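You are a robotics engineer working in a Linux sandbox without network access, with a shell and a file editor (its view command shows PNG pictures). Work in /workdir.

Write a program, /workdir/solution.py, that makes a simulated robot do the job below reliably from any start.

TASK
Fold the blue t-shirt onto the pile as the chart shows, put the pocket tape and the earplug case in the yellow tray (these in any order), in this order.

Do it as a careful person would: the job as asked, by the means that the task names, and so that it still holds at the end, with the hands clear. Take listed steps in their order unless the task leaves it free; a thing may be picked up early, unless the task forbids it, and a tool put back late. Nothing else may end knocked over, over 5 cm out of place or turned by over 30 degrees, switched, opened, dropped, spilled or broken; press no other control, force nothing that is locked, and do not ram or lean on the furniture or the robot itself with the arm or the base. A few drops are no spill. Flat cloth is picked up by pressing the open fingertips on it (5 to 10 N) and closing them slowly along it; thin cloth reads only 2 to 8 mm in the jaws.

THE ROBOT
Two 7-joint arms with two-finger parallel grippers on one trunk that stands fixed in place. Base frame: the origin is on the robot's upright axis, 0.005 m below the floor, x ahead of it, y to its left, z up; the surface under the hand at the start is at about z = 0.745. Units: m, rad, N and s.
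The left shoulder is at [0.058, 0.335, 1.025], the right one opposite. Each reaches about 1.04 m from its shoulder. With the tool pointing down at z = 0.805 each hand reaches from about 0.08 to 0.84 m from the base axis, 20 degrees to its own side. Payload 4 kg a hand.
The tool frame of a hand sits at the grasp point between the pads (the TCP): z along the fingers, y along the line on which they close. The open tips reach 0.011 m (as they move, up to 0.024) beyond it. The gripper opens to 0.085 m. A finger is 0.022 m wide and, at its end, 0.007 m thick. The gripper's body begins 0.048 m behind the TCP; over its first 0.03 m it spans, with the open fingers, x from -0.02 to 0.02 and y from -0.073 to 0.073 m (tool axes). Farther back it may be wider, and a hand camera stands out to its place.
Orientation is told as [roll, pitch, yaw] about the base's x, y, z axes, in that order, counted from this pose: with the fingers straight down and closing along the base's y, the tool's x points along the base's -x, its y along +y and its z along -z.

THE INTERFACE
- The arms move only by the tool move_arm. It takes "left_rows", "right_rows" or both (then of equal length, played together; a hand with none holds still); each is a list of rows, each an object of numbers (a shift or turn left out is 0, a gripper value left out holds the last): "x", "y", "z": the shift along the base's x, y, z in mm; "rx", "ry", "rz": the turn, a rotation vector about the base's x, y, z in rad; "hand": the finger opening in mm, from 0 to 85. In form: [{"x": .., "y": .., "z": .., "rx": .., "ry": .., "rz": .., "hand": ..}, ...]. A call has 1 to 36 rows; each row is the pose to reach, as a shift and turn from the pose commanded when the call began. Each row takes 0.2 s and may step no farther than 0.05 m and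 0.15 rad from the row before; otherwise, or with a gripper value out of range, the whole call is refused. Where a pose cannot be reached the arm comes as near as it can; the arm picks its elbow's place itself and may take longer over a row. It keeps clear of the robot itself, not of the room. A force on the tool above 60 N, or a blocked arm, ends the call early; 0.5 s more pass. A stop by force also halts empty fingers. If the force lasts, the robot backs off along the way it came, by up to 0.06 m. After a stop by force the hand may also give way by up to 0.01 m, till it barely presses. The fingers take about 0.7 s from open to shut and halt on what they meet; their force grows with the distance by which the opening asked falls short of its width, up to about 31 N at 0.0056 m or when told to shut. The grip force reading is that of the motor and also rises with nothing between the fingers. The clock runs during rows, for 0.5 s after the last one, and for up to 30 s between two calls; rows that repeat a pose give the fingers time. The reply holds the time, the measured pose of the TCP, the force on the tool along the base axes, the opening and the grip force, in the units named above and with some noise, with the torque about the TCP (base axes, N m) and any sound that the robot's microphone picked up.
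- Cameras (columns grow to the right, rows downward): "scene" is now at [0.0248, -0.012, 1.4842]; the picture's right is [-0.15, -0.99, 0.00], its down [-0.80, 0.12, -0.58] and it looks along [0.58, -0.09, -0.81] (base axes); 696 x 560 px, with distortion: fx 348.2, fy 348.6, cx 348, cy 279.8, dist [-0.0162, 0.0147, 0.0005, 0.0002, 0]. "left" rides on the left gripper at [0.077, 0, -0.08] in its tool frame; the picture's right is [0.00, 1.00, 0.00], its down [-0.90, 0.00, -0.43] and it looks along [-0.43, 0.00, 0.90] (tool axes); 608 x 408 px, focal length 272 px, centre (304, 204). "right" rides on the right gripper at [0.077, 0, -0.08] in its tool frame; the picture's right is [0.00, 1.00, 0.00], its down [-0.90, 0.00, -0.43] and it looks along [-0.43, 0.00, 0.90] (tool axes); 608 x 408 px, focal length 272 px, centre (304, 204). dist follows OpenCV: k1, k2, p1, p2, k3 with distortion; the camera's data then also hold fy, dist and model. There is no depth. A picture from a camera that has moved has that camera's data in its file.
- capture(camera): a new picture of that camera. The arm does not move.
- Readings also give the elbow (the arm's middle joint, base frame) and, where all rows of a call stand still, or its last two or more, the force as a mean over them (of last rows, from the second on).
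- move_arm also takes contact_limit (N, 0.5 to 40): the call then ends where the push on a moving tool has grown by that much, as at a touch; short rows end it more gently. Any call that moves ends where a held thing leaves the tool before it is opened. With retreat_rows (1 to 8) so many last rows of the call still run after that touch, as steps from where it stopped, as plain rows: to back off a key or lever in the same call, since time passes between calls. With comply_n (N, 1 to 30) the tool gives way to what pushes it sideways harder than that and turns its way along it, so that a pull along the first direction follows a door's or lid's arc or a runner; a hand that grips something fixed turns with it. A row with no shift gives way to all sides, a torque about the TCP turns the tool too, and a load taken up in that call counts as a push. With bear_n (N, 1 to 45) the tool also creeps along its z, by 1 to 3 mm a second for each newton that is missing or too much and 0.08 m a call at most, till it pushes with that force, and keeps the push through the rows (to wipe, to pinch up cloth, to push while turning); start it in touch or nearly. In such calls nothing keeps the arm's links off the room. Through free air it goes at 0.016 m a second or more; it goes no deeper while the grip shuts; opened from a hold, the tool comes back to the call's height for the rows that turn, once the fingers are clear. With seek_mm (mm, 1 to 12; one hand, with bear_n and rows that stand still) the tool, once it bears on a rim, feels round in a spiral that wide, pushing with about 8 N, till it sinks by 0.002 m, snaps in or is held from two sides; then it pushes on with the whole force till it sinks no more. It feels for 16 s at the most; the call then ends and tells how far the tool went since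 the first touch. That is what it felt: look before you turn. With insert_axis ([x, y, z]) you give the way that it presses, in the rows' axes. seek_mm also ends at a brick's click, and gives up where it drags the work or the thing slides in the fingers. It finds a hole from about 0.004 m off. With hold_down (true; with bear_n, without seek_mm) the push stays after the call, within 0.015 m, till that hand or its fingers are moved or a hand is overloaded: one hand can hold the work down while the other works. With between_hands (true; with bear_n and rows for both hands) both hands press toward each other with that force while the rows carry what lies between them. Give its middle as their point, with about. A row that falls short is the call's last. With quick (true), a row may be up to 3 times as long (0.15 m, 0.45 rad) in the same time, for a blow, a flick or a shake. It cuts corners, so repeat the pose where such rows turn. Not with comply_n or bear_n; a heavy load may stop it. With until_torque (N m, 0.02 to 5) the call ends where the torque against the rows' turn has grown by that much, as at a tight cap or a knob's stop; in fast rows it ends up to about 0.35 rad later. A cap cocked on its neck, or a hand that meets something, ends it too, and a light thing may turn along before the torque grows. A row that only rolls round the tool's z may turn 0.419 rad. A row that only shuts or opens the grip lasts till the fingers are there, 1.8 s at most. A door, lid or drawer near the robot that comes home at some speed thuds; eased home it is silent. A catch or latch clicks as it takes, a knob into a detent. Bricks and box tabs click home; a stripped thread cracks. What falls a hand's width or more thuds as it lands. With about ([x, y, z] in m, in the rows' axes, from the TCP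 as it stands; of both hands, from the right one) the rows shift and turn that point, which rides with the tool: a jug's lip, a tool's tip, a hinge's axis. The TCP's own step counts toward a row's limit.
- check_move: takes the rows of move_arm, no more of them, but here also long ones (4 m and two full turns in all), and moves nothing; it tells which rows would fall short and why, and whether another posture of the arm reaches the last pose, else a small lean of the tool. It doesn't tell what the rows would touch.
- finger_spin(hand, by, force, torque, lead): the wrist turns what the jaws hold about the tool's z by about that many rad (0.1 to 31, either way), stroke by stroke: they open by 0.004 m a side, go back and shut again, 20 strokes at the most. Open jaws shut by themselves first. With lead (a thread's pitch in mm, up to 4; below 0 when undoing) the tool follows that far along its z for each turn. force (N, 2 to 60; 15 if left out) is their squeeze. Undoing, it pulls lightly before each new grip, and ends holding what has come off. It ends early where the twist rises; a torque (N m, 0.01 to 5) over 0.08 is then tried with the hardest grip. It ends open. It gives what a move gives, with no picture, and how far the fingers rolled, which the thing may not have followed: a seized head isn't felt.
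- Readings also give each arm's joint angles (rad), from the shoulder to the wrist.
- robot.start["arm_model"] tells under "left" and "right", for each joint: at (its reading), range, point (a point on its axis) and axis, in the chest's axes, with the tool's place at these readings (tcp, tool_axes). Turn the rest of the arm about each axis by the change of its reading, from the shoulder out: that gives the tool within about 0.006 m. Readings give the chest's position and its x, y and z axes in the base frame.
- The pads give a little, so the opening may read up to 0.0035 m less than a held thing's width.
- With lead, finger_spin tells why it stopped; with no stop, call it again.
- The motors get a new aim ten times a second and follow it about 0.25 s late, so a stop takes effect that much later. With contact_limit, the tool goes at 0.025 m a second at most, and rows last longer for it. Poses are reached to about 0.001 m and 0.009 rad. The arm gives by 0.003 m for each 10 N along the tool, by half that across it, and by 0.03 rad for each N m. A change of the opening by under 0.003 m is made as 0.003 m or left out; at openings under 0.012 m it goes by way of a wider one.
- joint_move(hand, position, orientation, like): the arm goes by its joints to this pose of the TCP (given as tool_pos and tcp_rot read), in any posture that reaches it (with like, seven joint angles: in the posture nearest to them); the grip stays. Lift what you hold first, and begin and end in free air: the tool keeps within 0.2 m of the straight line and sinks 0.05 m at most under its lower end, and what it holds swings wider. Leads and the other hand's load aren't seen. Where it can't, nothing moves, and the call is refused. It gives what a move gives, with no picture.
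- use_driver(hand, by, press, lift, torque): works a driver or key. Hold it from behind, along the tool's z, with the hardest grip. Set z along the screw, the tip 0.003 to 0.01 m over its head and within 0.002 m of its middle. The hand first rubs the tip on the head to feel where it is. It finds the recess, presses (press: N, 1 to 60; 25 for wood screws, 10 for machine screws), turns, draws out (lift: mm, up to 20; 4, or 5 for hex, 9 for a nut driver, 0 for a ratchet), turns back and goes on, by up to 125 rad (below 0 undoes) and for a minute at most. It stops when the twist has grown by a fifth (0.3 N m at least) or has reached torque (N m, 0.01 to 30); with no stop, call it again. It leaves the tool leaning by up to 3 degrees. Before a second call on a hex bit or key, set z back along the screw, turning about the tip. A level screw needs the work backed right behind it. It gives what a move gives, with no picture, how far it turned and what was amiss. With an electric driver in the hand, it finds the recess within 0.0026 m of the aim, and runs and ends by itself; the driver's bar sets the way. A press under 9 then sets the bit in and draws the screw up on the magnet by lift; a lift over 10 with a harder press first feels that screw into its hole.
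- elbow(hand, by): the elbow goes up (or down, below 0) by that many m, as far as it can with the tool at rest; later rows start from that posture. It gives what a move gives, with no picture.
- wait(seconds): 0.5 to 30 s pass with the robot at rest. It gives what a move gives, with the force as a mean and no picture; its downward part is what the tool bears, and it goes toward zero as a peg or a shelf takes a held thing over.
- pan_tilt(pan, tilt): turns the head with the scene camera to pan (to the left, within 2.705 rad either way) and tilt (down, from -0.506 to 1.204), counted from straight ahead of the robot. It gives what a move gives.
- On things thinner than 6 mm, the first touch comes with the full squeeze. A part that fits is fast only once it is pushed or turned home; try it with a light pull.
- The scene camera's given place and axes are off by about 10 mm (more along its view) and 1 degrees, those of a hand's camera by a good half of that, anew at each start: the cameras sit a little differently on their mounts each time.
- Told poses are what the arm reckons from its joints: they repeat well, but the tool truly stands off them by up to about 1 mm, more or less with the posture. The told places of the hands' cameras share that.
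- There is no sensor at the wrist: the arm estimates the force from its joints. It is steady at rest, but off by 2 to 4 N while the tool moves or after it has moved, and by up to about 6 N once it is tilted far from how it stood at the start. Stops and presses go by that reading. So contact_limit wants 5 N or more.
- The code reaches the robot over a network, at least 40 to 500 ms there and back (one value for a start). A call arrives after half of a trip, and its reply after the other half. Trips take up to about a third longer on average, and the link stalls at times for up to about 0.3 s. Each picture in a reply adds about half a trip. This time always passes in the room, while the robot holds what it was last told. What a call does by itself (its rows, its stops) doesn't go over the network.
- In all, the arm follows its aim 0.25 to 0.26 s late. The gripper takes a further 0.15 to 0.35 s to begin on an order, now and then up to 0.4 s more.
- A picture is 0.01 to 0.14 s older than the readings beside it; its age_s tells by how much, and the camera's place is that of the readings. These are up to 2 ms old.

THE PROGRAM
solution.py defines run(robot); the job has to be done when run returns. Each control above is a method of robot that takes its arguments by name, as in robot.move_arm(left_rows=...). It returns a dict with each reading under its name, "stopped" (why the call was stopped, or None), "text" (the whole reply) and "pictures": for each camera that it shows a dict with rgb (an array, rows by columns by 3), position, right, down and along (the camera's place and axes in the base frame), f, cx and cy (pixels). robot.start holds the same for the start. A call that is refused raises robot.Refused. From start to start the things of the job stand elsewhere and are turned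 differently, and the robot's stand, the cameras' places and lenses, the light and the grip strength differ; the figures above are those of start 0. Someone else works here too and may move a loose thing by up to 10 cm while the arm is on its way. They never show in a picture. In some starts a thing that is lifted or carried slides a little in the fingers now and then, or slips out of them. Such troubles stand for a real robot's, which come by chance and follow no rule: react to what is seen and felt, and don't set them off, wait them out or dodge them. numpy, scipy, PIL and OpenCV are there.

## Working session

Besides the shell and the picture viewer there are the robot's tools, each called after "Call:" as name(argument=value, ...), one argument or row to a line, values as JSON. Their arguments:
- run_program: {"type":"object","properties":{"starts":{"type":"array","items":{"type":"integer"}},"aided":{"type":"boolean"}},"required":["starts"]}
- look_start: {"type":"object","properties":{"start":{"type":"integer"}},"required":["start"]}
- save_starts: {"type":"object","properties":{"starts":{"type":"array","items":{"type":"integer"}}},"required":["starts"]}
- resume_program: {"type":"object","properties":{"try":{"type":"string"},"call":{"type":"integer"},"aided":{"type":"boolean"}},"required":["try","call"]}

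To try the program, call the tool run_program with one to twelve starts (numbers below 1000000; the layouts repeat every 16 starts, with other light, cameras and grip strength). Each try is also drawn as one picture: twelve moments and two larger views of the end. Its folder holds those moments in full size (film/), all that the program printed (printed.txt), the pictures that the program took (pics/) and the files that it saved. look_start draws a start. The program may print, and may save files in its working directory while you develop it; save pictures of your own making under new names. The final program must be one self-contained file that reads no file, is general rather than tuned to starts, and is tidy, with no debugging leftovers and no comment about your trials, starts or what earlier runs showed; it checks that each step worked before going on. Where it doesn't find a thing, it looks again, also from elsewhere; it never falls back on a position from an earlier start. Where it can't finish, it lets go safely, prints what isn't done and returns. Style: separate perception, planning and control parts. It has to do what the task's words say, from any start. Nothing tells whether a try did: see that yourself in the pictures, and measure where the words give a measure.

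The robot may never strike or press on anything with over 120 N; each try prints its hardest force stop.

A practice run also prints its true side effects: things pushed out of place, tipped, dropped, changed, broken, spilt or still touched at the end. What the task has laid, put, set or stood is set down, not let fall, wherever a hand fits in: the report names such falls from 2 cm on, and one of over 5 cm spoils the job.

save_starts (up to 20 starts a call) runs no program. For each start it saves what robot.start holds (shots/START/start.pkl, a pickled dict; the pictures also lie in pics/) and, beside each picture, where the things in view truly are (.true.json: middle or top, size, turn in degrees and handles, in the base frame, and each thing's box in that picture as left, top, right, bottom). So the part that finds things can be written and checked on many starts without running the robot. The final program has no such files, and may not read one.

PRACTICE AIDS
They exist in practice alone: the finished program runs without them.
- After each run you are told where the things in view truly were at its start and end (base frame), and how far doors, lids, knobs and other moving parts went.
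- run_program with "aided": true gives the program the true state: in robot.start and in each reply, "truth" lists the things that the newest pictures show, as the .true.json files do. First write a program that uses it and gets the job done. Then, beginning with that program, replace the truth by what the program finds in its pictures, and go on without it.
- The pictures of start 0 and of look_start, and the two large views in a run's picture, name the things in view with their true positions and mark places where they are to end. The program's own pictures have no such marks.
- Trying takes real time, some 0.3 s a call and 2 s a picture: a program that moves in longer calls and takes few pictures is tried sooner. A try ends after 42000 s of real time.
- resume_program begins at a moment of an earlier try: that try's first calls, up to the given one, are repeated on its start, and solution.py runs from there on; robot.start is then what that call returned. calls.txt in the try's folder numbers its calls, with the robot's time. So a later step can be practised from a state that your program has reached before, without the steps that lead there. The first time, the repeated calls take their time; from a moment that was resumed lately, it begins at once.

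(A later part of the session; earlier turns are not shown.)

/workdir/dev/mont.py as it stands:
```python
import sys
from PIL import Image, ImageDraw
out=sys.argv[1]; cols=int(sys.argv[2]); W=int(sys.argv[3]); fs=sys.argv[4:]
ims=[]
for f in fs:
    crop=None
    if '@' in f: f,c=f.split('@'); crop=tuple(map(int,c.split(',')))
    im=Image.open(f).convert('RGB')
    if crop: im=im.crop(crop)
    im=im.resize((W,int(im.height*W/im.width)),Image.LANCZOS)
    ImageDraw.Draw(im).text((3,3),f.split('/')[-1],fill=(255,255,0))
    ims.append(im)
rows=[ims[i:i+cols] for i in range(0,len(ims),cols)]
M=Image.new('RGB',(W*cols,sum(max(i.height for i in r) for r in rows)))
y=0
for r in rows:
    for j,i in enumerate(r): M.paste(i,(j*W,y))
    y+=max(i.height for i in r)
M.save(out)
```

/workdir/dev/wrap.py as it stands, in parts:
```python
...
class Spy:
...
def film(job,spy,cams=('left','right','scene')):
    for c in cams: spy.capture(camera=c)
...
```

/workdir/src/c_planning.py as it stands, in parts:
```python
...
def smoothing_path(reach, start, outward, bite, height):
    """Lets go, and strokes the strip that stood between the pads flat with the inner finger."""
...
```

```bash
cd /workdir && sed -n 268,322p src/c_planning.py; cat dev/sub.py; cat dev/h_rel.py dev/h_v.py; cat dev/final.py; cat dev/build.py
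```

```text
def fold_path(reach, start, normal, crease, height, roundness):
    """Carries a gripped edge over the crease; the hand turns and leans as the edge does on its way."""
    half = (crease - start.tip[:2] @ normal) * normal
    edge = toward(start.heading)
    path = [start.moved(up=0.022)]
    for share in np.linspace(0, 1, 17)[1:]:
        back, high = arch(np.pi * share, roundness)
        rise = high * (np.linalg.norm(half) - 0.004) + share * (height - start.tip[2])
        turned = turn(at_height(-left_of(normal), 0) * np.pi * share) @ at_height(edge, 0)
        path.append(start.moved(half * (1 - back), rise, heading=start.heading + wrap(bearing(turned) - start.heading),
                                lean=min(MOST_LEAN, start.lean + np.arcsin(turned[2])), tilt=start.tilt * (1 - share)))
    return path[:-1] + [reach.resting(path[-1], height)]


def landing_corrections(planned, wanted, normal):
    """Shifts that bring carried corners to where they are wanted, without stretching the edge between them."""
    errors = {hand: wanted[hand] - planned[hand] for hand in planned}
    across = np.mean(list(errors.values()), axis=0) @ left_of(normal) * left_of(normal)
    return {hand: error @ normal * normal + across for hand, error in errors.items()}


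def smoothing_path(reach, start, outward, bite, height):
    """Lets go, and strokes the strip that stood between the pads flat with the inner finger."""
    opened = start.moved(outward * 0.005, opening=bite.plies * PLY + 0.012)
    low = reach.resting(replace(opened, tilt=0.0), height)
    return [replace(start, opening=opened.opening), opened, low.moved(outward * 0.008),
            low.moved(outward * (bite.depth + 0.004)), low.moved(outward * (bite.depth + 0.008), 0.012),
            low.moved(outward * (bite.depth + 0.008), 0.05)]


def crease_landing(bundle, pile):
    """Where the crease has to come down for the folded shirt to lie in the middle of the pile."""
    return pile.bottom_middle() + pile.up * ((pile.length - bundle.length) / 2 + 0.003)


def turn_over_path(start, bundle, landing, collar_side, pile_top):
    """Lifts the folded shirt by its open end, turns it and lays it print up on the pile.

    The crease is hung in front of the pile and drawn over its edge, so that it cannot curl under."""
    crease, ground = bundle.bottom_middle(), start.tip[2]
    length, across = (start.tip[:2] - crease) @ np.column_stack([bundle.up, bundle.right])
    swing = wrap(bearing(-collar_side) - bearing(bundle.up))
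    hanging = pile_top + length
    stations = [(crease, 0.8 * length, ground + 0.4 * length, 0.0),
                (crease, 0.5 * length, ground + 0.85 * length, 0.1),
                (crease, 0.2 * length, hanging + 0.03, 0.4),
                (landing, 0.05, hanging + 0.03, 1.0),
                (landing, 0.05, hanging - 0.03, 1.0)]
    for angle in np.linspace(np.pi / 2, 0, 9):
        laid, high = arch(angle, 1.6)
        stations.append((landing, -laid * (length - 0.035 * high), pile_top + 0.022 + high * (length - 0.055), 1.0))
    path = []
    for foot, along, height, share in stations:
        up = toward(bearing(bundle.up) + swing * share)
def sub(p,*pairs):
    p='/workdir/src/'+p; s=open(p).read()
    for a,b in pairs:
        if isinstance(a,tuple):
            i=s.index(a[0]); j=s.index(a[1],i) if a[1] else len(s); s=s[:i]+b+s[j:]
        else:
            assert s.count(a)==1,(a,s.count(a)); s=s.replace(a,b)
    open(p,'w').write(s)
def run(robot):
    spy=Spy(robot); spy.ground=0.74; spy.tag='r'
    job=pickle.loads(zlib.decompress(base64.b64decode(STATE[0][1])))
    arms=job.arms; arms.robot=spy; arms.reading=spy.wait(seconds=0.5)
    for h in HANDS:
        hd,tilt,lean=Rotation.from_matrix(arms.frame(h)[1]@np.diag([1.0,-1,-1])).as_euler('ZXY')
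        print(h,arms.tip(h),hd,tilt,-lean,arms.width(h),arms.reading[h+'_grip_force'],arms.reading[h+'_force'])
        arms.pose[h]=Pose(arms.tip(h),hd,0.0,lean=-lean if h=='right' else 0.0)
    top=TOP
    up=-left_of(unit((arms.tip('left')-arms.tip('right'))[:2])); right=-left_of(up)
    print('top',top,'up',np.degrees(bearing(up)))
    outward={'left':unit(up-0.12*right),'right':unit(up+0.12*right)}
    bite=Bite(None,None,None,0.104,4)
    def report(name):
        t=spy.truth['blue t-shirt']; print(name,'neck',t['neck'],'own',t['own_corners'],'corners',t['corners'],'top',t['top_z'])
    film(job,spy); report('land')
    paths={h:release_variant(arms.reach[h],arms.pose[h],outward[h],bite,top) for h in HANDS}
    rows=arms.subdivided(paths,0.02)
    rows=tweak(rows)
    for i in range(0,len(rows),SPLIT):
        arms.play(rows[i:i+SPLIT]); film(job,spy,('left','right')); report(f'row {i+SPLIT}')
    arms.rest('left')
    mid=vec(*spy.truth['blue t-shirt']['centre'][:2])
    scan(job,spy,'right',mid,top); report('end')
SPLIT=40; TOP=0.7725
def release_variant(reach,start,outward,bite,top): return smoothing_path(reach,start,outward,bite,top+5*PLY)
def tweak(rows):
    for r in rows[:2]: r['right']=replace(r['right'],opening=0.0)
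    return rows
"""final.py RUN: bare pile before the turn-over, the stack after it, the stack back home (from the program's own pictures)"""
exec(open('/workdir/dev/lib.py').read())
def pic(f):
    p=json.load(open(f[:-4]+'.json')); p['rgb']=np.array(Image.open(f).convert('RGB')); return p
ims=[]
for d in sorted(glob.glob(f'/workdir/runs/{sys.argv[1]}*'),key=lambda d:int(d.split('start')[-1])):
    mount=find_mount(pic(d+'/pics/000_right.png'))
    fs=[f for f in sorted(glob.glob(d+'/pics/*_right.png'))[1:]]
    P=[pic(f) for f in fs]; top=P[-1]['position'][2]-0.5
    P=[p for p in P if abs(p['position'][2]-0.5-top)<0.006]
    near=[i for i,p in enumerate(P) if p['position'][1]>-0.55]
    times=[int(f.split('/')[-1][:3]) for f in fs if abs(pic(f)['position'][2]-0.5-top)<0.006]
    top+=0.038
    k=max(near[:-1],key=lambda i:times[i+1]-times[i])
    def G(p,plies):
        v=View(p,mount); mid=vec(*p['position'][:2])+vec(0.05,0)
        o=min([o for o in find_outlines([v],is_blue,top+(plies-2)*PLY,mid,0.35,0.0015) if area(o)>0.02],key=lambda o:distance_to(o,mid))
        g=Garment(o,vec(1,0)); return v,g,find_print(v,g,top+1.5*plies*PLY)
    _,home,_=G(P[near[0]-1],0); _,pile,pp=G(P[k],0); v,st,sp=G(P[k+1],4); ve,en,_=G(P[-1],4)
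    sides=np.column_stack([pile.up,-pile.up,pile.right,-pile.right])
    grow=(np.percentile(st.outline@sides,97,axis=0)-np.percentile(pile.outline@sides,97,axis=0))*1e3
    print(d.split('/')[-1],'pile %.3f %.3f stack %.3f %.3f end %.3f %.3f'%(pile.length,pile.width,st.length,st.width,en.length,en.width),'grow',np.round(grow).astype(int),'print',np.round((sp-pp)@sides[:,[0,2]]*1e3).astype(int),'home %.0f mm %.0f deg'%(np.linalg.norm(en.middle()-home.middle())*1e3,np.degrees(wrap(bearing(en.up)-bearing(home.up)))),open(d+'/printed.txt').read().strip())
    for w,g,L in ((v,pile,[(pile.outline,(255,0,0))]),(ve,en,[])):
        w.rgb=np.clip((w.rgb-15)*1.6,0,255); im=topview(w,top+0.012,g.middle(),0.22,0.0012,L)
        im=cv2.resize(im,(300,300),interpolation=cv2.INTER_AREA); cv2.putText(im,d.split('start')[-1]+('' if L else ' end'),(3,14),0,0.5,(0,0,0)); ims.append(im)
save(ims,6)
"""build.py final | dev FIRST LAST [state.pkl,state.pkl|-] [hook.py ...]   (FIRST is taken from the state's name if one is given)"""
import sys,glob,base64,zlib,re
src=''.join(open(f).read() for f in sorted(glob.glob('/workdir/src/*.py')))
if sys.argv[1]=='dev':
    st=[]
    if len(sys.argv)>4 and sys.argv[4]!='-':
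        for f in sys.argv[4].split(','):
            f,=glob.glob(f); print(f)
            st.append((int(re.search(r'state(\d+)',f)[1]),base64.b64encode(zlib.compress(open(f,'rb').read())).decode()))
    src+=open('/workdir/dev/wrap.py').read()+f'\nFIRST,LAST={sys.argv[2]},{sys.argv[3]}\nSTATE={st!r}\n'
    for f in sys.argv[5:]: src+=open(f).read()
compile(src,'solution.py','exec'); open('/workdir/solution.py','w').write(src)
```

```bash
cd /workdir && cat src/e_scene.py; ls runs | tail -30; sed -n 170,200p runs/030_start75/calls.txt | cut -c1-220
```

```text
# ======================================================================================
# Looking about: where to hold the cameras, and what is known of the table
# ======================================================================================

PILE_GUESS = 0.04


class Scene:
    """The latest knowledge of the table and of the things on it."""

    def __init__(self, arms):
        self.arms = arms
        self.ground = NOMINAL_GROUND
        self.table = self.shirt = self.pile = self.pile_top = self.pile_print = None
        self.boxes = {}

    def look(self, height, lean, **places):
        """Views from the named hands, each with its camera this high over its place."""
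        self.arms.travel({h: viewing_pose(at_height(xy, self.ground + height), lean) for h, xy in places.items()})
        return [self.arms.view(hand) for hand in places]

    def wide_views(self):
        """Views of the table from one place after another."""
        for hand in HANDS:
            yield from self.look(0.48, 0.4, **{hand: self.arms.reach[hand].shoulder[:2] + vec(0.45, -0.1)})
        self.arms.rest(*HANDS)
        for pan in (0.3, -0.6, -0.15):
            self.arms.turn_head(pan)
            yield self.arms.view("scene")

    def search(self, name, find, views=()):
        """What `find` makes of the first view that shows it; after the given views it takes new ones."""
        for view in chain(views, self.wide_views()):
            found = find(view)
            if found is not None:
                return found
        raise Unfinished(f"the {name} is not to be seen")

    def survey(self):
        """Finds the shirt, the table, the pile and the small things, and feels the two heights."""
        arms = self.arms
        for hand in HANDS:
            arms.swing_to(hand, arms.reach[hand].rest_pose())
        overview = arms.view("scene")
        rough = self.search("spread shirt", lambda view: find_flat_shirt(view, self.ground), [overview])
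        if rough.up[1] < 0.7:
            raise Unfinished("the shirt does not lie with its collar to the left")
        self.feel_ground(rough)
        views = self.measure_table_and_shirt(rough)

        self.pile_top = self.ground + PILE_GUESS
        middle = self.search("pile", lambda view: find_pile_middle(view, self.pile_top, self.shirt), views[1:])
        pile = self.measure_pile(middle)
        self.pile_top = arms.feel_surface("right", pile.middle() - pile.up * 0.06, self.pile_top + 0.01)
        self.measure_pile(pile.middle())
        arms.rest("right")
        for thing in (TAPE, CASE, TRAY):
            self.locate(thing, [views[0], overview])

    def feel_ground(self, rough):
        """Touches the bare table between its front edge and the shirt's body."""
        for height, along in ((0.4, 0.2), (0.47, 0.1), (0.33, 0.25)):
            view, = self.look(height, 0.2, right=rough.point(rough.bottom + along, rough.sides[0] - 0.075))
            edge = find_front_edge(view, self.ground, rough)
            if edge is not None:
                self.ground = self.arms.feel_surface("right", edge + rough.right * 0.06, self.ground)
                return
        raise Unfinished("the table's edge is not to be seen")

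    def measure_table_and_shirt(self, rough):
        """Measures both from four views; gives the two that were taken over the front edge."""
        middle = rough.middle()
        ends = {"left": middle + rough.up * 0.24, "right": middle - rough.up * 0.22}
        for height, back in ((0.46, 0.3), (0.5, 0.36), (0.42, 0.25)):
            near = self.look(height, 0.3, **{h: ends[h] - vec(back, 0) for h in HANDS})
            far = self.look(0.44, 0.75, **{h: ends[h] - vec(0.04, 0) for h in HANDS})
            self.shirt = Garment(self.cloth_outline(near + far, self.ground + PLY, middle))
            self.table = find_table(*near, self.ground, self.shirt)
            if self.table:
                return near
        raise Unfinished("the table's corner is not to be seen")

    def cloth_outline(self, views, height, inside, radius=0.6, cell=0.002):
        """The outline of the cloth at or nearest to a point."""
        outlines = [o for o in find_outlines(views, is_blue, height, inside, radius, cell) if area(o) > 0.002]
        if not outlines:
            raise Unfinished("there is no cloth where it should lie")
        return min(outlines, key=lambda outline: distance_to(outline, inside))

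    def measure_shirt(self, middle, plies):
        """Measures the shirt from above, and also from farther out if it reaches out of sight."""
        up, height, views = self.shirt.up, self.ground + plies * PLY * 0.7, []
        for lean in (0.3, 0.7):
            views += self.look(0.46, lean, left=middle + up * 0.2, right=middle - up * 0.2 - vec(0.04, 0))
            self.shirt = Garment(self.cloth_outline(views, height, middle), up)
            if in_sight(views, self.shirt.outline + vec(0.01, 0), height):
                break
        return self.shirt

    def measure_pile(self, middle, plies=0):
        """The outline and the print of the pile, with so many plies of the shirt on it."""
        views = self.look(0.5, 0.4, right=middle - vec(0.05, 0))
        outline = self.cloth_outline(views, self.pile_top + (plies - 2) * PLY, middle, 0.35, 0.0015)
        self.pile = Garment(outline, self.pile.up if self.pile else self.table.away)
        self.pile_print = find_print(views[0], self.pile, self.pile_top + 1.5 * plies * PLY)
        return self.pile

    def close_outline(self, hand, place, plies):
        """The cloth's outline round a place, as the hand that hovers there sees it."""
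        return self.cloth_outline([self.arms.view(hand)], self.ground + plies * PLY * 0.7, place, 0.12, 0.0007)

    def refit(self, hand, bite):
        return bite.fitted(self.close_outline(hand, (bite.anchor + bite.corner) / 2, bite.plies), 0.05)

    def locate(self, thing, views=()):
        """Looks at a thing from above, and searches for it if it is not where it was."""
        def find_roughly(view):
            return find_thing(view, thing, self.ground, self.table.point(0.35, 0.3), 0.45, tolerance=0.6)
        for tolerance in (0.25, 0.25, 0.6, 0.6):
            guess = self.boxes.pop(thing, None) or self.search(thing.name, find_roughly, views)
            view, = self.look(0.3, 0.2, left=guess.middle)
            box, views = find_thing(view, thing, self.ground, guess.middle, 0.25, tolerance), ()
            if box:
                self.boxes[thing] = box
                if np.linalg.norm(box.middle - guess.middle) < 0.05:
                    return box
        raise Unfinished(f"the {thing.name} is not to be seen")

    def footprints(self, without):
        return [box.corners() for thing, box in self.boxes.items() if thing != without]

    def lane(self):
        """From how far to how far behind the front edge the folded shirt is to lie."""
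        front = max(0.015, 0.355 - self.table.point(0, 0.7)[0])
        return front, front + self.pile.width

028_start60
028_start62
028_start63
029_start48
029_start49
029_start51
029_start52
029_start54
029_start55
029_start56
029_start57
029_start59
029_start60
029_start62
029_start63
030_start64
030_start65
030_start66
030_start67
030_start68
030_start69
030_start70
030_start71
030_start72
030_start73
030_start74
030_start75
031_start75
032_start75
033_start75
170 334.7 s move_arm
171 334.8 s capture
172 334.9 s capture
173 336.4 s move_arm
174 337.6 s move_arm
175 338.8 s move_arm
176 344.6 s move_arm
177 345.6 s move_arm
178 347.4 s move_arm
179 356.0 s move_arm
180 357.4 s move_arm
181 361.2 s move_arm
182 367.9 s move_arm
183 370.8 s joint_move
184 374.6 s move_arm
185 375.8 s move_arm
186 383.6 s move_arm
187 391.4 s move_arm
188 399.2 s move_arm
189 401.4 s move_arm
190 401.5 s capture
191 402.6 s move_arm
192 403.6 s move_arm
193 403.7 s capture
194 407.7 s move_arm
195 408.9 s move_arm
196 412.9 s move_arm
197 416.5 s move_arm
198 420.8 s move_arm
199 420.9 s capture
200 425.5 s move_arm
```

```bash
cd /workdir && cat dev/wrap.py dev/h_scan.py dev/h_film.py | head -150; cat runs/033_start75/printed.txt | cut -c1-260
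```

```text
# ---------------- development wrapper ----------------
import pickle, time, traceback, base64, zlib, os
np.set_printoptions(precision=3, suppress=True, linewidth=200)
class Spy:
    def __init__(s, robot):
        s._r=robot; s.start=robot.start; s.Refused=robot.Refused; s.n=0; s.t0=time.time(); s.truth={}; s.log=open('log.txt','w'); s.k=0; s.tag=''
    def say(s,*a): print(*a,file=s.log,flush=True)
    def __getattr__(s,name):
        def f(**kw):
            try: r=getattr(s._r,name)(**kw)
            except Exception as e: s.say('REFUSED',name,e); raise
            s.n+=1
            for t in r.get('truth',[]):
                if 'centre' in t: s.truth[t['name']+(str(t['foot_top_z'][0]>s.ground+0.01) if t['name'].startswith('folded') else '')]=t
            if name=='capture':
                s.say(f'{s.n} capture',kw['camera'])
                p=r['pictures'][kw['camera']]
                cv2.imwrite(f"v{s.n:03d}_{s.tag}_{kw['camera']}.jpg",p['rgb'][...,::-1],[1,97])
                pickle.dump({k:v for k,v in p.items() if k!='rgb'},open(f"v{s.n:03d}.pkl",'wb'))
            else:
                odd=[l for l in r['text'].split('\n') if not l.startswith(('left_','right_','time','chest','head','left joints','right joints','truth'))]
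                s.say(f"{s.n} {name} t={r['time']} real={time.time()-s.t0:.0f}",{k:(len(v) if k.endswith('rows') else v) for k,v in kw.items() if k not in('position','orientation','like')},*odd)
                for h in HANDS:
                    if h+'_rows' in kw or kw.get('hand')==h: s.say('     ',h[0],r[h+'_tool_pos'],'F',r[h+'_force'],'w',r[h+'_width'],'g',r[h+'_grip_force'],'q',np.round(r[h+'_joint angles'],1))
            return r
        return f
class Job:
    def __init__(s,robot):
        s.arms=Arms(robot); s.scene=Scene(s.arms); s.tray=TrayWork(s.arms,s.scene); s.work=ShirtWork(s.arms,s.scene)
    def end(s): s.arms.rest(*HANDS)
    def steps(s):
        w=s.work
        return [s.scene.survey,s.tray.make_room,w.fold_near_side,w.fold_far_side,w.fold_hem_up,w.draw_pile_near,w.turn_onto_pile,w.push_pile_back,s.tray.fill_tray,s.end]
    def __getstate__(s): return {k:v for k,v in s.__dict__.items() if k!='steps'}
def describe(job,spy):
    sc=job.scene
    for k in ('shirt','pile'):
        g=getattr(sc,k,None)
        if g is not None: spy.say(f'  seen {k}: middle',g.middle(),f'dir {np.degrees(bearing(g.up)):.1f} L {g.length:.3f} W {g.width:.3f} neckoff {g.neck()-g.sides.mean():.3f}')
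    spy.say('  ground',sc.ground,sc.pile_top,sc.table)
    for k,t in spy.truth.items(): spy.say('  true',k,{a:b for a,b in t.items() if a not in('name','box')})
def film(job,spy,cams=('left','right','scene')):
    for c in cams: spy.capture(camera=c)
def run(robot):
    spy=Spy(robot); spy.ground=0.74
    if STATE:
        rd=spy.wait(seconds=0.5)
        first,job=min(((i,pickle.loads(zlib.decompress(base64.b64decode(s)))) for i,s in STATE),key=lambda x:sum(np.linalg.norm(x[1].arms.reach[h].tool_frame(x[1].arms.pose[h])[0]-rd[h+'_tool_pos']) for h in HANDS))
        job.arms.robot=spy; job.arms.reading=rd; spy.ground=job.scene.ground
    else: job=Job(spy); first=FIRST
    hook(job,spy)
    steps=job.steps()
    for i,step in list(enumerate(steps))[first:LAST]:
        spy.tag=f's{i}'; spy.say('=== STEP',i,step.__name__)
        try: step(); after(job,spy,i)
        except Exception as e:
            spy.say(traceback.format_exc()); print('FAILED in',step.__name__,repr(e)); film(job,spy); describe(job,spy); break
        spy.ground=job.scene.ground; describe(job,spy)
        job.arms.robot=None; rd=job.arms.reading; job.arms.reading=None
        pickle.dump(job,open(f'state{i+1}_call{spy.n}.pkl','wb')); job.arms.robot=spy; job.arms.reading=rd
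    print('real',round(time.time()-spy.t0))
def after(job,spy,i): pass
def hook(job,spy): pass
import sys,types
if __name__ not in sys.modules or getattr(sys.modules[__name__],'Job',None) is not Job:
    pass
_m=types.ModuleType('sol'); sys.modules['sol']=_m
for _k,_v in list(globals().items()):
    if isinstance(_v,(type,types.FunctionType)) and _v.__module__==__name__: _v.__module__='sol'; setattr(_m,_k,_v)
def scan(job,spy,hand,mid,z):
    tag=spy.tag; spy.k+=1; spy.tag=f'h{spy.k}'
    for d in ((0,0),(0.07,0.02),(-0.01,0.075),(-0.03,-0.05)):
        job.arms.travel({hand:viewing_pose(at_height(mid+d+vec(-0.03,0),z+0.34),lean=0.4)}); job.arms.view(hand)
    spy.tag=tag; spy.say('SCAN',spy.k,mid,z)
def after(job,spy,i):
    if i==6: scan(job,spy,'right',job.scene.pile.middle(),job.scene.pile_top)
def hook(job,spy):
    def shot(name,cams=('left','right')):
        tag=spy.tag; spy.tag='f'+tag[1:]+name; film(job,spy,cams); spy.tag=tag
        t=spy.truth.get('blue t-shirt')
        if t and name=='land': spy.say('LAND',tag,t['own_corners'],t['neck'])
    scoop,release=ShirtWork.scoop,ShirtWork.release
    def s(self,*a):
        r=scoop(self,*a); shot('scoop'); return r
    def rel(self,*a):
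        if spy.tag in('s4','s6'): shot('land')
        return release(self,*a)
    ShirtWork.scoop,ShirtWork.release=s,rel
    variant(job,spy,int(round(spy.start['left_tool_pos'][0]*1e4+spy.start['right_tool_pos'][1]*1e4)))
def variant(job,spy,k): pass
left [ 0.628 -0.292  0.799] 1.4061458724673965 -0.32528514436521516 -0.250389454129615 0.0083 20.8 [0.3, -0.8, 3.7]
right [ 0.584 -0.477  0.797] 1.6284326954012998 -0.003996800409599821 0.04000031966090278 0.0093 19.3 [1.0, -0.4, 4.3]
top 0.7725 up -13.225833788070412
land neck [0.572, -0.387, 0.812] own [[0.619, -0.344, 0.813], [0.576, -0.469, 0.779], [0.557, -0.315, 0.796], [0.53, -0.463, 0.79]] corners [[0.374, -0.217, 0.803], [0.326, -0.486, 0.782], [0.605, -0.522, 0.801], [0.64, -0.259, 0.781]] top 0.839
row 40 neck [0.691, -0.418, 0.779] own [[0.645, -0.355, 0.783], [0.583, -0.473, 0.785], [0.56, -0.321, 0.794], [0.538, -0.467, 0.792]] corners [[0.379, -0.223, 0.792], [0.336, -0.494, 0.783], [0.673, -0.536, 0.781], [0.704, -0.3, 0.778]] top 0.811
end neck [0.691, -0.418, 0.779] own [[0.645, -0.355, 0.783], [0.583, -0.473, 0.785], [0.56, -0.321, 0.794], [0.538, -0.467, 0.792]] corners [[0.379, -0.223, 0.792], [0.336, -0.494, 0.783], [0.673, -0.536, 0.781], [0.704, -0.3, 0.778]] top 0.811
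```

```bash
cd /workdir && cat > dev/h_peek.py <<'E'
def run(robot):
    spy=Spy(robot); spy.ground=0.74; spy.tag='r'
    print(robot.start['text'][:1500])
    film(None,spy)
    t=spy.truth['blue t-shirt']; print('neck',t['neck'],'own',t['own_corners'],'corners',t['corners'],'top',t['top_z'])
E
python3 dev/build.py dev 0 0 - dev/h_peek.py
```

```text
(no output)
```

Call:
resume_program(
  try="030_start75",
  call=181,
  aided=true,
)

```text
start 75: the program ran to its end; ended at 360 s after 3 calls; force stops 0; side effects: ww tray was pushed out of place; ww pile was pushed out of place; picture: runs/034_start75/film.png
truly, at the start (base frame, m): blue t-shirt middle [0.726, -0.307, 0.738], its own corners (two of the hem, then the upper outer ends) [[0.956, -0.686, 0.737], [0.459, -0.662, 0.737], [0.373, -0.107, 0.737], [1.097, -0.143, 0.737]], the middle of its top edge [0.742, 0.006, 0.737], 100% lying open; pocket tape middle [0.385, 0.092, 0.748], turned -77.0 degrees; yellow tray top [0.552, 0.127, 0.739], turned -93.0 degrees; earplug case middle [0.43, 0.203, 0.745], turned 146.0 degrees; yellow tray middle [0.552, 0.127, 0.75], turned -93.0 degrees
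truly, at the end (base frame, m): blue t-shirt middle [0.502, -0.38, 0.786], its own corners (two of the hem, then the upper outer ends) [[0.644, -0.353, 0.783], [0.577, -0.467, 0.784], [0.56, -0.315, 0.796], [0.53, -0.462, 0.792]], the middle of its top edge [0.69, -0.414, 0.776], 29% lying open; folded t-shirt middle [0.523, -0.381, 0.765], turned -102.0 degrees; folded t-shirt middle [0.536, -0.394, 0.745], turned -104.0 degrees; folding chart middle [0.893, -0.919, 0.868], turned -94.0 degrees
time: 359.8
left_tool_pos: [0.7323, -0.2926, 0.8702]
left_tcp_rot: [0.647, -0.342, -1.894]
left_force: [-0.3, 1.4, 1.4]
left_wrist_torque: [0.09, 0.16, -0.11]
left_width: 0.0285
left_grip_force: 0.1
left_joint angles: [0.688, 1.285, -0.321, 0.45, 0.398, 0.71, -2.236]
left_elbow: [0.375, 0.079, 1.1448]
right_tool_pos: [0.6958, -0.5154, 0.8657]
right_tcp_rot: [0.0, 0.033, -1.513]
right_force: [0.8, 0.6, 2.9]
right_wrist_torque: [-0.06, 0.25, -0.05]
right_width: 0.0285
right_grip_force: 0.0
right_joint angles: [-0.604, 1.304, -1.407, 0.744, 1.237, 1.656, 1.496]
right_elbow: [0.387, -0.5681, 1.142]
left joints allow a turn about the tool's z of: [5.411, -0.873]
right joints allow a turn about the tool's z of: [4.712, -1.571]
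chest position: [0.0001, 0.0002, 1.0247]
chest axes: [[1.0, 0.0, 0.0], [0.0, 1.0, 0.0], [0.0, 0.0, 1.0]]
head pan, tilt: [-0.302, 0.955]
neck [0.69, -0.414, 0.776] own [[0.644, -0.353, 0.783], [0.577, -0.467, 0.784], [0.56, -0.315, 0.796], [0.53, -0.462, 0.792]] corners [[0.375, -0.217, 0.804], [0.327, -0.486, 0.783], [0.667, -0.527, 0.787], [0.704, -0.297, 0.776]] top 0.809
```

Call:
resume_program(
  try="030_start75",
  call=185,
  aided=true,
)

```text
start 75: the program ran to its end; ended at 373 s after 3 calls; force stops 0; side effects: ww tray was pushed out of place; ww pile was pushed out of place; picture: runs/035_start75/film.png
truly, at the start (base frame, m): blue t-shirt middle [0.726, -0.307, 0.738], its own corners (two of the hem, then the upper outer ends) [[0.956, -0.686, 0.737], [0.459, -0.662, 0.737], [0.373, -0.107, 0.737], [1.097, -0.143, 0.737]], the middle of its top edge [0.742, 0.006, 0.737], 100% lying open; pocket tape middle [0.385, 0.092, 0.748], turned -77.0 degrees; yellow tray top [0.552, 0.127, 0.739], turned -93.0 degrees; earplug case middle [0.43, 0.203, 0.745], turned 146.0 degrees; yellow tray middle [0.552, 0.127, 0.75], turned -93.0 degrees
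truly, at the end (base frame, m): blue t-shirt middle [0.502, -0.38, 0.786], its own corners (two of the hem, then the upper outer ends) [[0.644, -0.353, 0.783], [0.577, -0.467, 0.784], [0.56, -0.315, 0.796], [0.53, -0.462, 0.792]], the middle of its top edge [0.69, -0.414, 0.776], 29% lying open; pocket tape middle [0.721, 0.237, 0.748], turned -93.0 degrees; yellow tray top [0.871, 0.241, 0.739], turned -93.0 degrees; earplug case middle [0.724, 0.294, 0.745], turned 87.0 degrees; folded t-shirt middle [0.523, -0.381, 0.765], turned -102.0 degrees; folded t-shirt middle [0.536, -0.394, 0.745], turned -104.0 degrees
time: 373.0
left_tool_pos: [0.39, 0.5304, 1.0703]
left_tcp_rot: [-0.002, -0.002, -3.14]
left_force: [-0.3, 0.2, -0.4]
left_wrist_torque: [0.05, -0.04, -0.11]
left_width: 0.0851
left_grip_force: 0.1
left_joint angles: [-1.407, 0.442, -1.286, 1.546, 0.426, 1.475, 0.101]
left_elbow: [0.079, 0.503, 1.4078]
right_tool_pos: [0.5583, -0.3906, 0.839]
right_tcp_rot: [0.0, -0.002, 2.936]
right_force: [0.5, -0.1, 0.2]
right_wrist_torque: [-0.13, 0.05, 0.03]
right_width: 0.0848
right_grip_force: 0.0
right_joint angles: [-0.731, 1.049, -1.213, 1.576, 1.021, 1.26, -0.866]
right_elbow: [0.323, -0.5781, 1.24]
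right joints allow a turn about the tool's z of: [3.84, -4.014]
chest position: [0.0001, 0.0002, 1.0247]
chest axes: [[1.0, 0.0, 0.0], [0.0, 1.0, 0.0], [0.0, 0.0, 1.0]]
head pan, tilt: [-0.302, 0.955]
neck [0.69, -0.414, 0.776] own [[0.644, -0.353, 0.783], [0.577, -0.467, 0.784], [0.56, -0.315, 0.796], [0.53, -0.462, 0.792]] corners [[0.375, -0.217, 0.804], [0.327, -0.486, 0.783], [0.667, -0.527, 0.787], [0.704, -0.297, 0.776]] top 0.809
```

Call:
resume_program(
  try="030_start75",
  call=186,
  aided=true,
)

```text
start 75: the program ran to its end; ended at 381 s after 3 calls; force stops 0; side effects: ww tray was pushed out of place; ww pile was pushed out of place; ww tee is still touched; picture: runs/036_start75/film.png
truly, at the start (base frame, m): blue t-shirt middle [0.726, -0.307, 0.738], its own corners (two of the hem, then the upper outer ends) [[0.956, -0.686, 0.737], [0.459, -0.662, 0.737], [0.373, -0.107, 0.737], [1.097, -0.143, 0.737]], the middle of its top edge [0.742, 0.006, 0.737], 100% lying open; pocket tape middle [0.385, 0.092, 0.748], turned -77.0 degrees; yellow tray top [0.552, 0.127, 0.739], turned -93.0 degrees; earplug case middle [0.43, 0.203, 0.745], turned 146.0 degrees; yellow tray middle [0.552, 0.127, 0.75], turned -93.0 degrees
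truly, at the end (base frame, m): blue t-shirt middle [0.502, -0.38, 0.786], its own corners (two of the hem, then the upper outer ends) [[0.644, -0.353, 0.783], [0.577, -0.467, 0.785], [0.559, -0.315, 0.795], [0.53, -0.462, 0.791]], the middle of its top edge [0.69, -0.414, 0.776], 29% lying open; pocket tape middle [0.721, 0.237, 0.748], turned -93.0 degrees; yellow tray top [0.871, 0.241, 0.739], turned -93.0 degrees; earplug case middle [0.724, 0.294, 0.745], turned 87.0 degrees; folded t-shirt middle [0.523, -0.381, 0.765], turned -102.0 degrees; folded t-shirt middle [0.536, -0.394, 0.745], turned -104.0 degrees
time: 380.8
left_tool_pos: [0.39, 0.5303, 1.0703]
left_tcp_rot: [-0.002, -0.002, -3.14]
left_force: [-0.4, 0.2, 0.2]
left_wrist_torque: [0.12, -0.25, -0.04]
left_width: 0.0851
left_grip_force: 0.1
left_joint angles: [-1.407, 0.442, -1.286, 1.546, 0.426, 1.475, 0.101]
left_elbow: [0.079, 0.503, 1.4078]
right_tool_pos: [0.5085, -0.4327, 0.8099]
right_tcp_rot: [-0.008, 0.009, 2.936]
right_force: [1.5, -1.6, 1.3]
right_wrist_torque: [0.19, 0.27, 0.03]
right_width: 0.0848
right_grip_force: 0.0
right_joint angles: [-0.89, 1.042, -1.197, 1.765, 1.077, 1.141, -0.871]
right_elbow: [0.28, -0.6161, 1.242]
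right joints allow a turn about the tool's z of: [4.014, -4.014]
chest position: [0.0001, 0.0002, 1.0247]
chest axes: [[1.0, 0.0, 0.0], [0.0, 1.0, 0.0], [0.0, 0.0, 1.0]]
head pan, tilt: [-0.302, 0.955]
neck [0.69, -0.414, 0.776] own [[0.644, -0.353, 0.783], [0.577, -0.467, 0.785], [0.559, -0.315, 0.795], [0.53, -0.462, 0.791]] corners [[0.375, -0.217, 0.804], [0.327, -0.486, 0.783], [0.666, -0.528, 0.786], [0.704, -0.297, 0.776]] top 0.808
```

Call:
resume_program(
  try="030_start75",
  call=188,
  aided=true,
)

```text
start 75: the program ran to its end; ended at 397 s after 3 calls; force stops 0; side effects: ww tray was pushed out of place; ww pile was pushed out of place; picture: runs/037_start75/film.png
truly, at the start (base frame, m): blue t-shirt middle [0.726, -0.307, 0.738], its own corners (two of the hem, then the upper outer ends) [[0.956, -0.686, 0.737], [0.459, -0.662, 0.737], [0.373, -0.107, 0.737], [1.097, -0.143, 0.737]], the middle of its top edge [0.742, 0.006, 0.737], 100% lying open; pocket tape middle [0.385, 0.092, 0.748], turned -77.0 degrees; yellow tray top [0.552, 0.127, 0.739], turned -93.0 degrees; earplug case middle [0.43, 0.203, 0.745], turned 146.0 degrees; yellow tray middle [0.552, 0.127, 0.75], turned -93.0 degrees
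truly, at the end (base frame, m): blue t-shirt middle [0.502, -0.38, 0.786], its own corners (two of the hem, then the upper outer ends) [[0.644, -0.353, 0.783], [0.577, -0.467, 0.785], [0.559, -0.315, 0.795], [0.53, -0.462, 0.792]], the middle of its top edge [0.69, -0.414, 0.776], 29% lying open; pocket tape middle [0.721, 0.237, 0.748], turned -93.0 degrees; yellow tray top [0.871, 0.241, 0.739], turned -93.0 degrees; earplug case middle [0.724, 0.294, 0.745], turned 87.0 degrees; folded t-shirt middle [0.523, -0.381, 0.765], turned -102.0 degrees; folded t-shirt middle [0.536, -0.394, 0.745], turned -104.0 degrees
time: 396.4
left_tool_pos: [0.39, 0.5304, 1.0702]
left_tcp_rot: [-0.002, -0.002, -3.14]
left_force: [-0.2, -0.1, 0.4]
left_wrist_torque: [0.21, 0.0, -0.11]
left_width: 0.0851
left_grip_force: 0.1
left_joint angles: [-1.407, 0.442, -1.286, 1.546, 0.426, 1.475, 0.103]
left_elbow: [0.079, 0.503, 1.4078]
right_tool_pos: [0.3579, -0.4207, 0.84]
right_tcp_rot: [0.0, -0.002, 2.937]
right_force: [-0.2, -0.8, 0.3]
right_wrist_torque: [-0.06, 0.0, 0.0]
right_width: 0.0848
right_grip_force: 0.0
right_joint angles: [-1.164, 0.846, -1.36, 2.208, 1.028, 1.026, -1.012]
right_elbow: [0.174, -0.6191, 1.308]
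right joints allow a turn about the tool's z of: [4.538, -4.538]
chest position: [0.0001, 0.0002, 1.0247]
chest axes: [[1.0, 0.0, 0.0], [0.0, 1.0, 0.0], [0.0, 0.0, 1.0]]
head pan, tilt: [-0.302, 0.955]
neck [0.69, -0.414, 0.776] own [[0.644, -0.353, 0.783], [0.577, -0.467, 0.785], [0.559, -0.315, 0.795], [0.53, -0.462, 0.792]] corners [[0.375, -0.215, 0.799], [0.326, -0.486, 0.781], [0.666, -0.528, 0.786], [0.704, -0.296, 0.776]] top 0.807
```

Call:
resume_program(
  try="030_start75",
  call=189,
  aided=true,
)

```text
start 75: the program ran to its end; ended at 399 s after 3 calls; force stops 0; side effects: ww tray was pushed out of place; ww pile was pushed out of place; picture: runs/038_start75/film.png
truly, at the start (base frame, m): blue t-shirt middle [0.726, -0.307, 0.738], its own corners (two of the hem, then the upper outer ends) [[0.956, -0.686, 0.737], [0.459, -0.662, 0.737], [0.373, -0.107, 0.737], [1.097, -0.143, 0.737]], the middle of its top edge [0.742, 0.006, 0.737], 100% lying open; pocket tape middle [0.385, 0.092, 0.748], turned -77.0 degrees; yellow tray top [0.552, 0.127, 0.739], turned -93.0 degrees; earplug case middle [0.43, 0.203, 0.745], turned 146.0 degrees; yellow tray middle [0.552, 0.127, 0.75], turned -93.0 degrees
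truly, at the end (base frame, m): blue t-shirt middle [0.502, -0.38, 0.786], its own corners (two of the hem, then the upper outer ends) [[0.644, -0.353, 0.783], [0.577, -0.467, 0.785], [0.559, -0.315, 0.795], [0.53, -0.462, 0.792]], the middle of its top edge [0.69, -0.414, 0.776], 29% lying open; pocket tape middle [0.721, 0.237, 0.748], turned -93.0 degrees; yellow tray top [0.871, 0.241, 0.739], turned -93.0 degrees; earplug case middle [0.724, 0.294, 0.745], turned 87.0 degrees; folded t-shirt middle [0.523, -0.381, 0.765], turned -102.0 degrees; folded t-shirt middle [0.536, -0.394, 0.745], turned -104.0 degrees
time: 398.6
left_tool_pos: [0.39, 0.5303, 1.0703]
left_tcp_rot: [-0.002, -0.002, -3.14]
left_force: [0.2, -0.4, 0.6]
left_wrist_torque: [0.32, 0.0, -0.18]
left_width: 0.0851
left_grip_force: 0.1
left_joint angles: [-1.407, 0.442, -1.285, 1.546, 0.426, 1.475, 0.103]
left_elbow: [0.079, 0.503, 1.4078]
right_tool_pos: [0.4281, -0.3824, 1.1325]
right_tcp_rot: [-0.001, 0.396, -3.138]
right_force: [0.3, 0.6, 0.3]
right_wrist_torque: [-0.12, 0.02, -0.08]
right_width: 0.0848
right_grip_force: 0.0
right_joint angles: [-1.501, 0.623, -2.122, 1.763, 0.757, 1.395, -0.632]
right_elbow: [0.062, -0.5721, 1.37]
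right joints allow a turn about the tool's z of: [3.142, -4.189]
chest position: [0.0001, 0.0002, 1.0247]
chest axes: [[1.0, 0.0, 0.0], [0.0, 1.0, 0.0], [0.0, 0.0, 1.0]]
head pan, tilt: [-0.302, 0.955]
neck [0.69, -0.414, 0.776] own [[0.644, -0.353, 0.783], [0.577, -0.467, 0.785], [0.559, -0.315, 0.795], [0.53, -0.462, 0.792]] corners [[0.375, -0.215, 0.799], [0.326, -0.486, 0.781], [0.666, -0.528, 0.786], [0.704, -0.296, 0.776]] top 0.807
```

```bash
cd /workdir && ls runs/030_start75/pics | grep png | tail -22 | tr '\n' ' '; cat runs/030_start75/printed.txt; ls runs/038_start75 runs/038_start75/pics; sed -n 200,230p runs/030_start75/calls.txt | tr '\n' ';'
```

```text
240_right.png 246_right.png 254_right.png 258_left.png 261_left.png 263_left.png 271_left.png 273_left.png 275_left.png 277_left.png 281_left.png 283_left.png 285_left.png 288_left.png 297_left.png 299_left.png 301_left.png 303_left.png 306_left.png 313_left.png 315_left.png 318_left.png Not done: folding the shirt onto the pile: the shirt does not lie square on the pile.
runs/038_start75:
calls.txt
film
film.png
log.txt
pics
printed.txt
solution.py
v001.pkl
v001_r_left.jpg
v002.pkl
v002_r_right.jpg
v003.pkl
v003_r_scene.jpg

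runs/038_start75/pics:
231_left.json
231_left.png
232_right.json
232_right.png
233_scene.json
233_scene.png
200 425.5 s move_arm;201 426.5 s move_arm;202 430.3 s move_arm;203 434.7 s move_arm;204 438.9 s move_arm;205 439.0 s capture;206 443.1 s move_arm;207 444.3 s move_arm;208 448.3 s move_arm;209 450.9 s move_arm;210 455.3 s move_arm;211 457.9 s joint_move;212 458.0 s capture;213 460.7 s move_arm;214 462.8 s joint_move;215 465.8 s move_arm;216 465.9 s capture;217 467.1 s move_arm;218 467.3 s capture;219 469.2 s move_arm;220 469.3 s capture;221 471.2 s move_arm;222 472.4 s move_arm;223 474.4 s move_arm;224 475.5 s move_arm;225 481.1 s move_arm;226 482.3 s move_arm;227 484.6 s move_arm;228 484.7 s capture;229 485.7 s move_arm;230 485.8 s capture;
```

```bash
cd /workdir && ls runs/030_start75/pics | grep right.png | tail -10 | tr '\n' ' '; python3 dev/mont.py /tmp/a.png 3 608 $(ls runs/030_start75/pics/*_right.png | tail -5) runs/038_start75/pics/232_right.png
```

```text
178_right.png 184_right.png 187_right.png 198_right.png 209_right.png 230_right.png 233_right.png 240_right.png 246_right.png 254_right.png 
```

View /tmp/a.png

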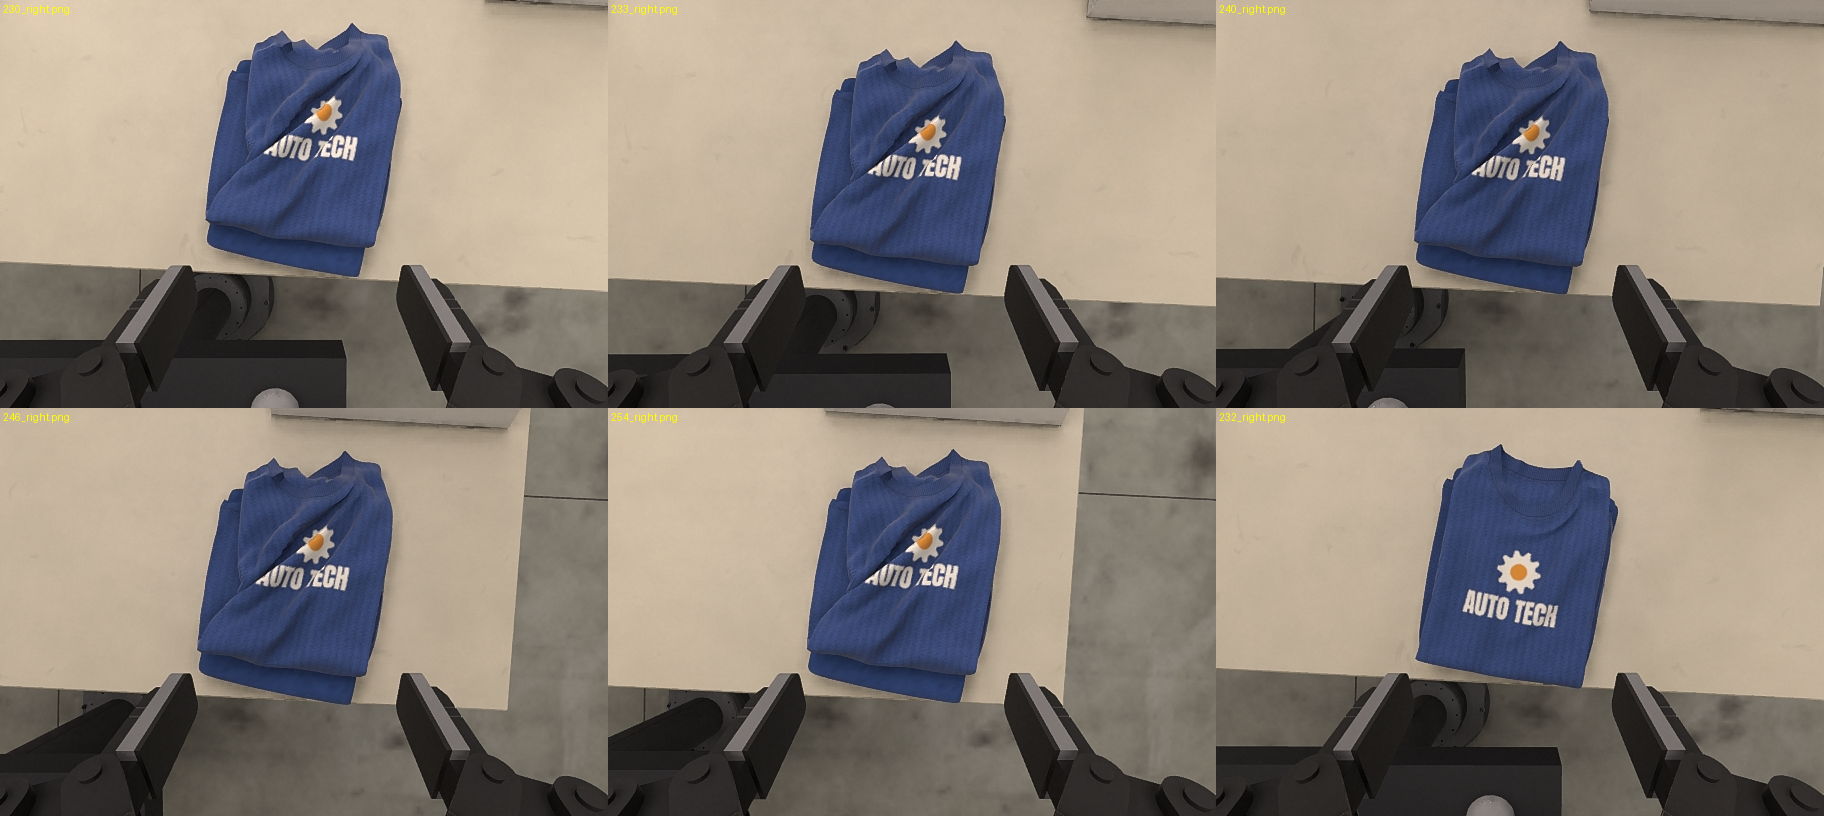

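```bash
cd /workdir && cat > dev/h_v.py <<'E'
SPLIT=40; TOP=0.7725
def release_variant(reach,start,outward,bite,top): return smoothing_path(reach,start,outward,bite,top+0.016)
def tweak(rows): return rows
E
python3 dev/build.py dev 0 0 'runs/029_start59/state6_*' dev/h_scan.py dev/h_rel.py dev/h_v.py
```

```text
runs/029_start59/state6_call195.pkl
```

Call:
resume_program(
  try="030_start75",
  call=180,
  aided=true,
)

```text
start 75: the program ran to its end; ended at 378 s after 17 calls; force stops 0; side effects: ww tray was pushed out of place; ww pile was pushed out of place; picture: runs/039_start75/film.png
truly, at the start (base frame, m): blue t-shirt middle [0.726, -0.307, 0.738], its own corners (two of the hem, then the upper outer ends) [[0.956, -0.686, 0.737], [0.459, -0.662, 0.737], [0.373, -0.107, 0.737], [1.097, -0.143, 0.737]], the middle of its top edge [0.742, 0.006, 0.737], 100% lying open; pocket tape middle [0.385, 0.092, 0.748], turned -77.0 degrees; yellow tray top [0.552, 0.127, 0.739], turned -93.0 degrees; earplug case middle [0.43, 0.203, 0.745], turned 146.0 degrees; yellow tray middle [0.552, 0.127, 0.75], turned -93.0 degrees
truly, at the end (base frame, m): blue t-shirt middle [0.508, -0.382, 0.786], its own corners (two of the hem, then the upper outer ends) [[0.645, -0.354, 0.783], [0.578, -0.47, 0.784], [0.565, -0.32, 0.796], [0.535, -0.463, 0.791]], the middle of its top edge [0.698, -0.417, 0.781], 29% lying open; pocket tape middle [0.721, 0.237, 0.748], turned -93.0 degrees; yellow tray top [0.871, 0.241, 0.739], turned -93.0 degrees; earplug case middle [0.724, 0.294, 0.745], turned 87.0 degrees; folded t-shirt middle [0.523, -0.381, 0.765], turned -102.0 degrees; folded t-shirt middle [0.536, -0.394, 0.745], turned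 -104.0 degrees
left [ 0.628 -0.292  0.799] 1.4061458724673965 -0.32528514436521516 -0.250389454129615 0.0083 20.8 [0.3, -0.8, 3.7]
right [ 0.584 -0.477  0.797] 1.6284326954012998 -0.003996800409599821 0.04000031966090278 0.0093 19.3 [1.0, -0.4, 4.3]
top 0.7725 up -13.225833788070412
land neck [0.572, -0.387, 0.812] own [[0.619, -0.344, 0.813], [0.576, -0.469, 0.779], [0.557, -0.315, 0.796], [0.53, -0.463, 0.79]] corners [[0.374, -0.217, 0.803], [0.326, -0.486, 0.782], [0.605, -0.522, 0.801], [0.64, -0.259, 0.781]] top 0.839
row 40 neck [0.698, -0.417, 0.781] own [[0.645, -0.354, 0.783], [0.578, -0.47, 0.784], [0.565, -0.32, 0.796], [0.535, -0.463, 0.791]] corners [[0.386, -0.216, 0.785], [0.333, -0.487, 0.79], [0.679, -0.534, 0.78], [0.707, -0.303, 0.779]] top 0.813
end neck [0.698, -0.417, 0.781] own [[0.645, -0.354, 0.783], [0.578, -0.47, 0.784], [0.565, -0.32, 0.796], [0.535, -0.463, 0.791]] corners [[0.386, -0.216, 0.785], [0.333, -0.487, 0.79], [0.679, -0.534, 0.78], [0.707, -0.303, 0.779]] top 0.813
```

```bash
cd /workdir && sed -i 's/top+0.016/top+0.032/' dev/h_v.py
python3 dev/build.py dev 0 0 'runs/029_start59/state6_*' dev/h_scan.py dev/h_rel.py dev/h_v.py
```

```text
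runs/029_start59/state6_call195.pkl
```

Call:
resume_program(
  try="030_start75",
  call=180,
  aided=true,
)

```text
start 75: the program ran to its end; ended at 379 s after 17 calls; force stops 0; side effects: ww tray was pushed out of place; ww pile was pushed out of place; picture: runs/040_start75/film.png
truly, at the start (base frame, m): blue t-shirt middle [0.726, -0.307, 0.738], its own corners (two of the hem, then the upper outer ends) [[0.956, -0.686, 0.737], [0.459, -0.662, 0.737], [0.373, -0.107, 0.737], [1.097, -0.143, 0.737]], the middle of its top edge [0.742, 0.006, 0.737], 100% lying open; pocket tape middle [0.385, 0.092, 0.748], turned -77.0 degrees; yellow tray top [0.552, 0.127, 0.739], turned -93.0 degrees; earplug case middle [0.43, 0.203, 0.745], turned 146.0 degrees; yellow tray middle [0.552, 0.127, 0.75], turned -93.0 degrees
truly, at the end (base frame, m): blue t-shirt middle [0.501, -0.38, 0.787], its own corners (two of the hem, then the upper outer ends) [[0.644, -0.353, 0.783], [0.576, -0.467, 0.785], [0.557, -0.315, 0.796], [0.529, -0.462, 0.792]], the middle of its top edge [0.687, -0.414, 0.776], 29% lying open; pocket tape middle [0.721, 0.237, 0.748], turned -93.0 degrees; yellow tray top [0.871, 0.241, 0.739], turned -93.0 degrees; earplug case middle [0.724, 0.294, 0.745], turned 87.0 degrees; folded t-shirt middle [0.523, -0.381, 0.765], turned -102.0 degrees; folded t-shirt middle [0.536, -0.394, 0.745], turned -104.0 degrees
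left [ 0.628 -0.292  0.799] 1.4061458724673965 -0.32528514436521516 -0.250389454129615 0.0083 20.8 [0.3, -0.8, 3.7]
right [ 0.584 -0.477  0.797] 1.6284326954012998 -0.003996800409599821 0.04000031966090278 0.0093 19.3 [1.0, -0.4, 4.3]
top 0.7725 up -13.225833788070412
land neck [0.572, -0.387, 0.812] own [[0.619, -0.344, 0.813], [0.576, -0.469, 0.779], [0.557, -0.315, 0.796], [0.53, -0.463, 0.79]] corners [[0.374, -0.217, 0.803], [0.326, -0.486, 0.782], [0.605, -0.522, 0.801], [0.64, -0.259, 0.781]] top 0.839
row 40 neck [0.687, -0.414, 0.776] own [[0.644, -0.353, 0.783], [0.576, -0.467, 0.785], [0.557, -0.315, 0.796], [0.529, -0.462, 0.792]] corners [[0.373, -0.217, 0.803], [0.326, -0.486, 0.782], [0.663, -0.522, 0.794], [0.696, -0.29, 0.776]] top 0.811
end neck [0.687, -0.414, 0.776] own [[0.644, -0.353, 0.783], [0.576, -0.467, 0.785], [0.557, -0.315, 0.796], [0.529, -0.462, 0.792]] corners [[0.373, -0.217, 0.803], [0.326, -0.486, 0.782], [0.663, -0.522, 0.794], [0.696, -0.29, 0.776]] top 0.811
```

```bash
cd /workdir && sed -i 's/top+0.032/top+0.042/' dev/h_v.py
python3 dev/build.py dev 0 0 'runs/029_start59/state6_*' dev/h_scan.py dev/h_rel.py dev/h_v.py
```

```text
runs/029_start59/state6_call195.pkl
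```

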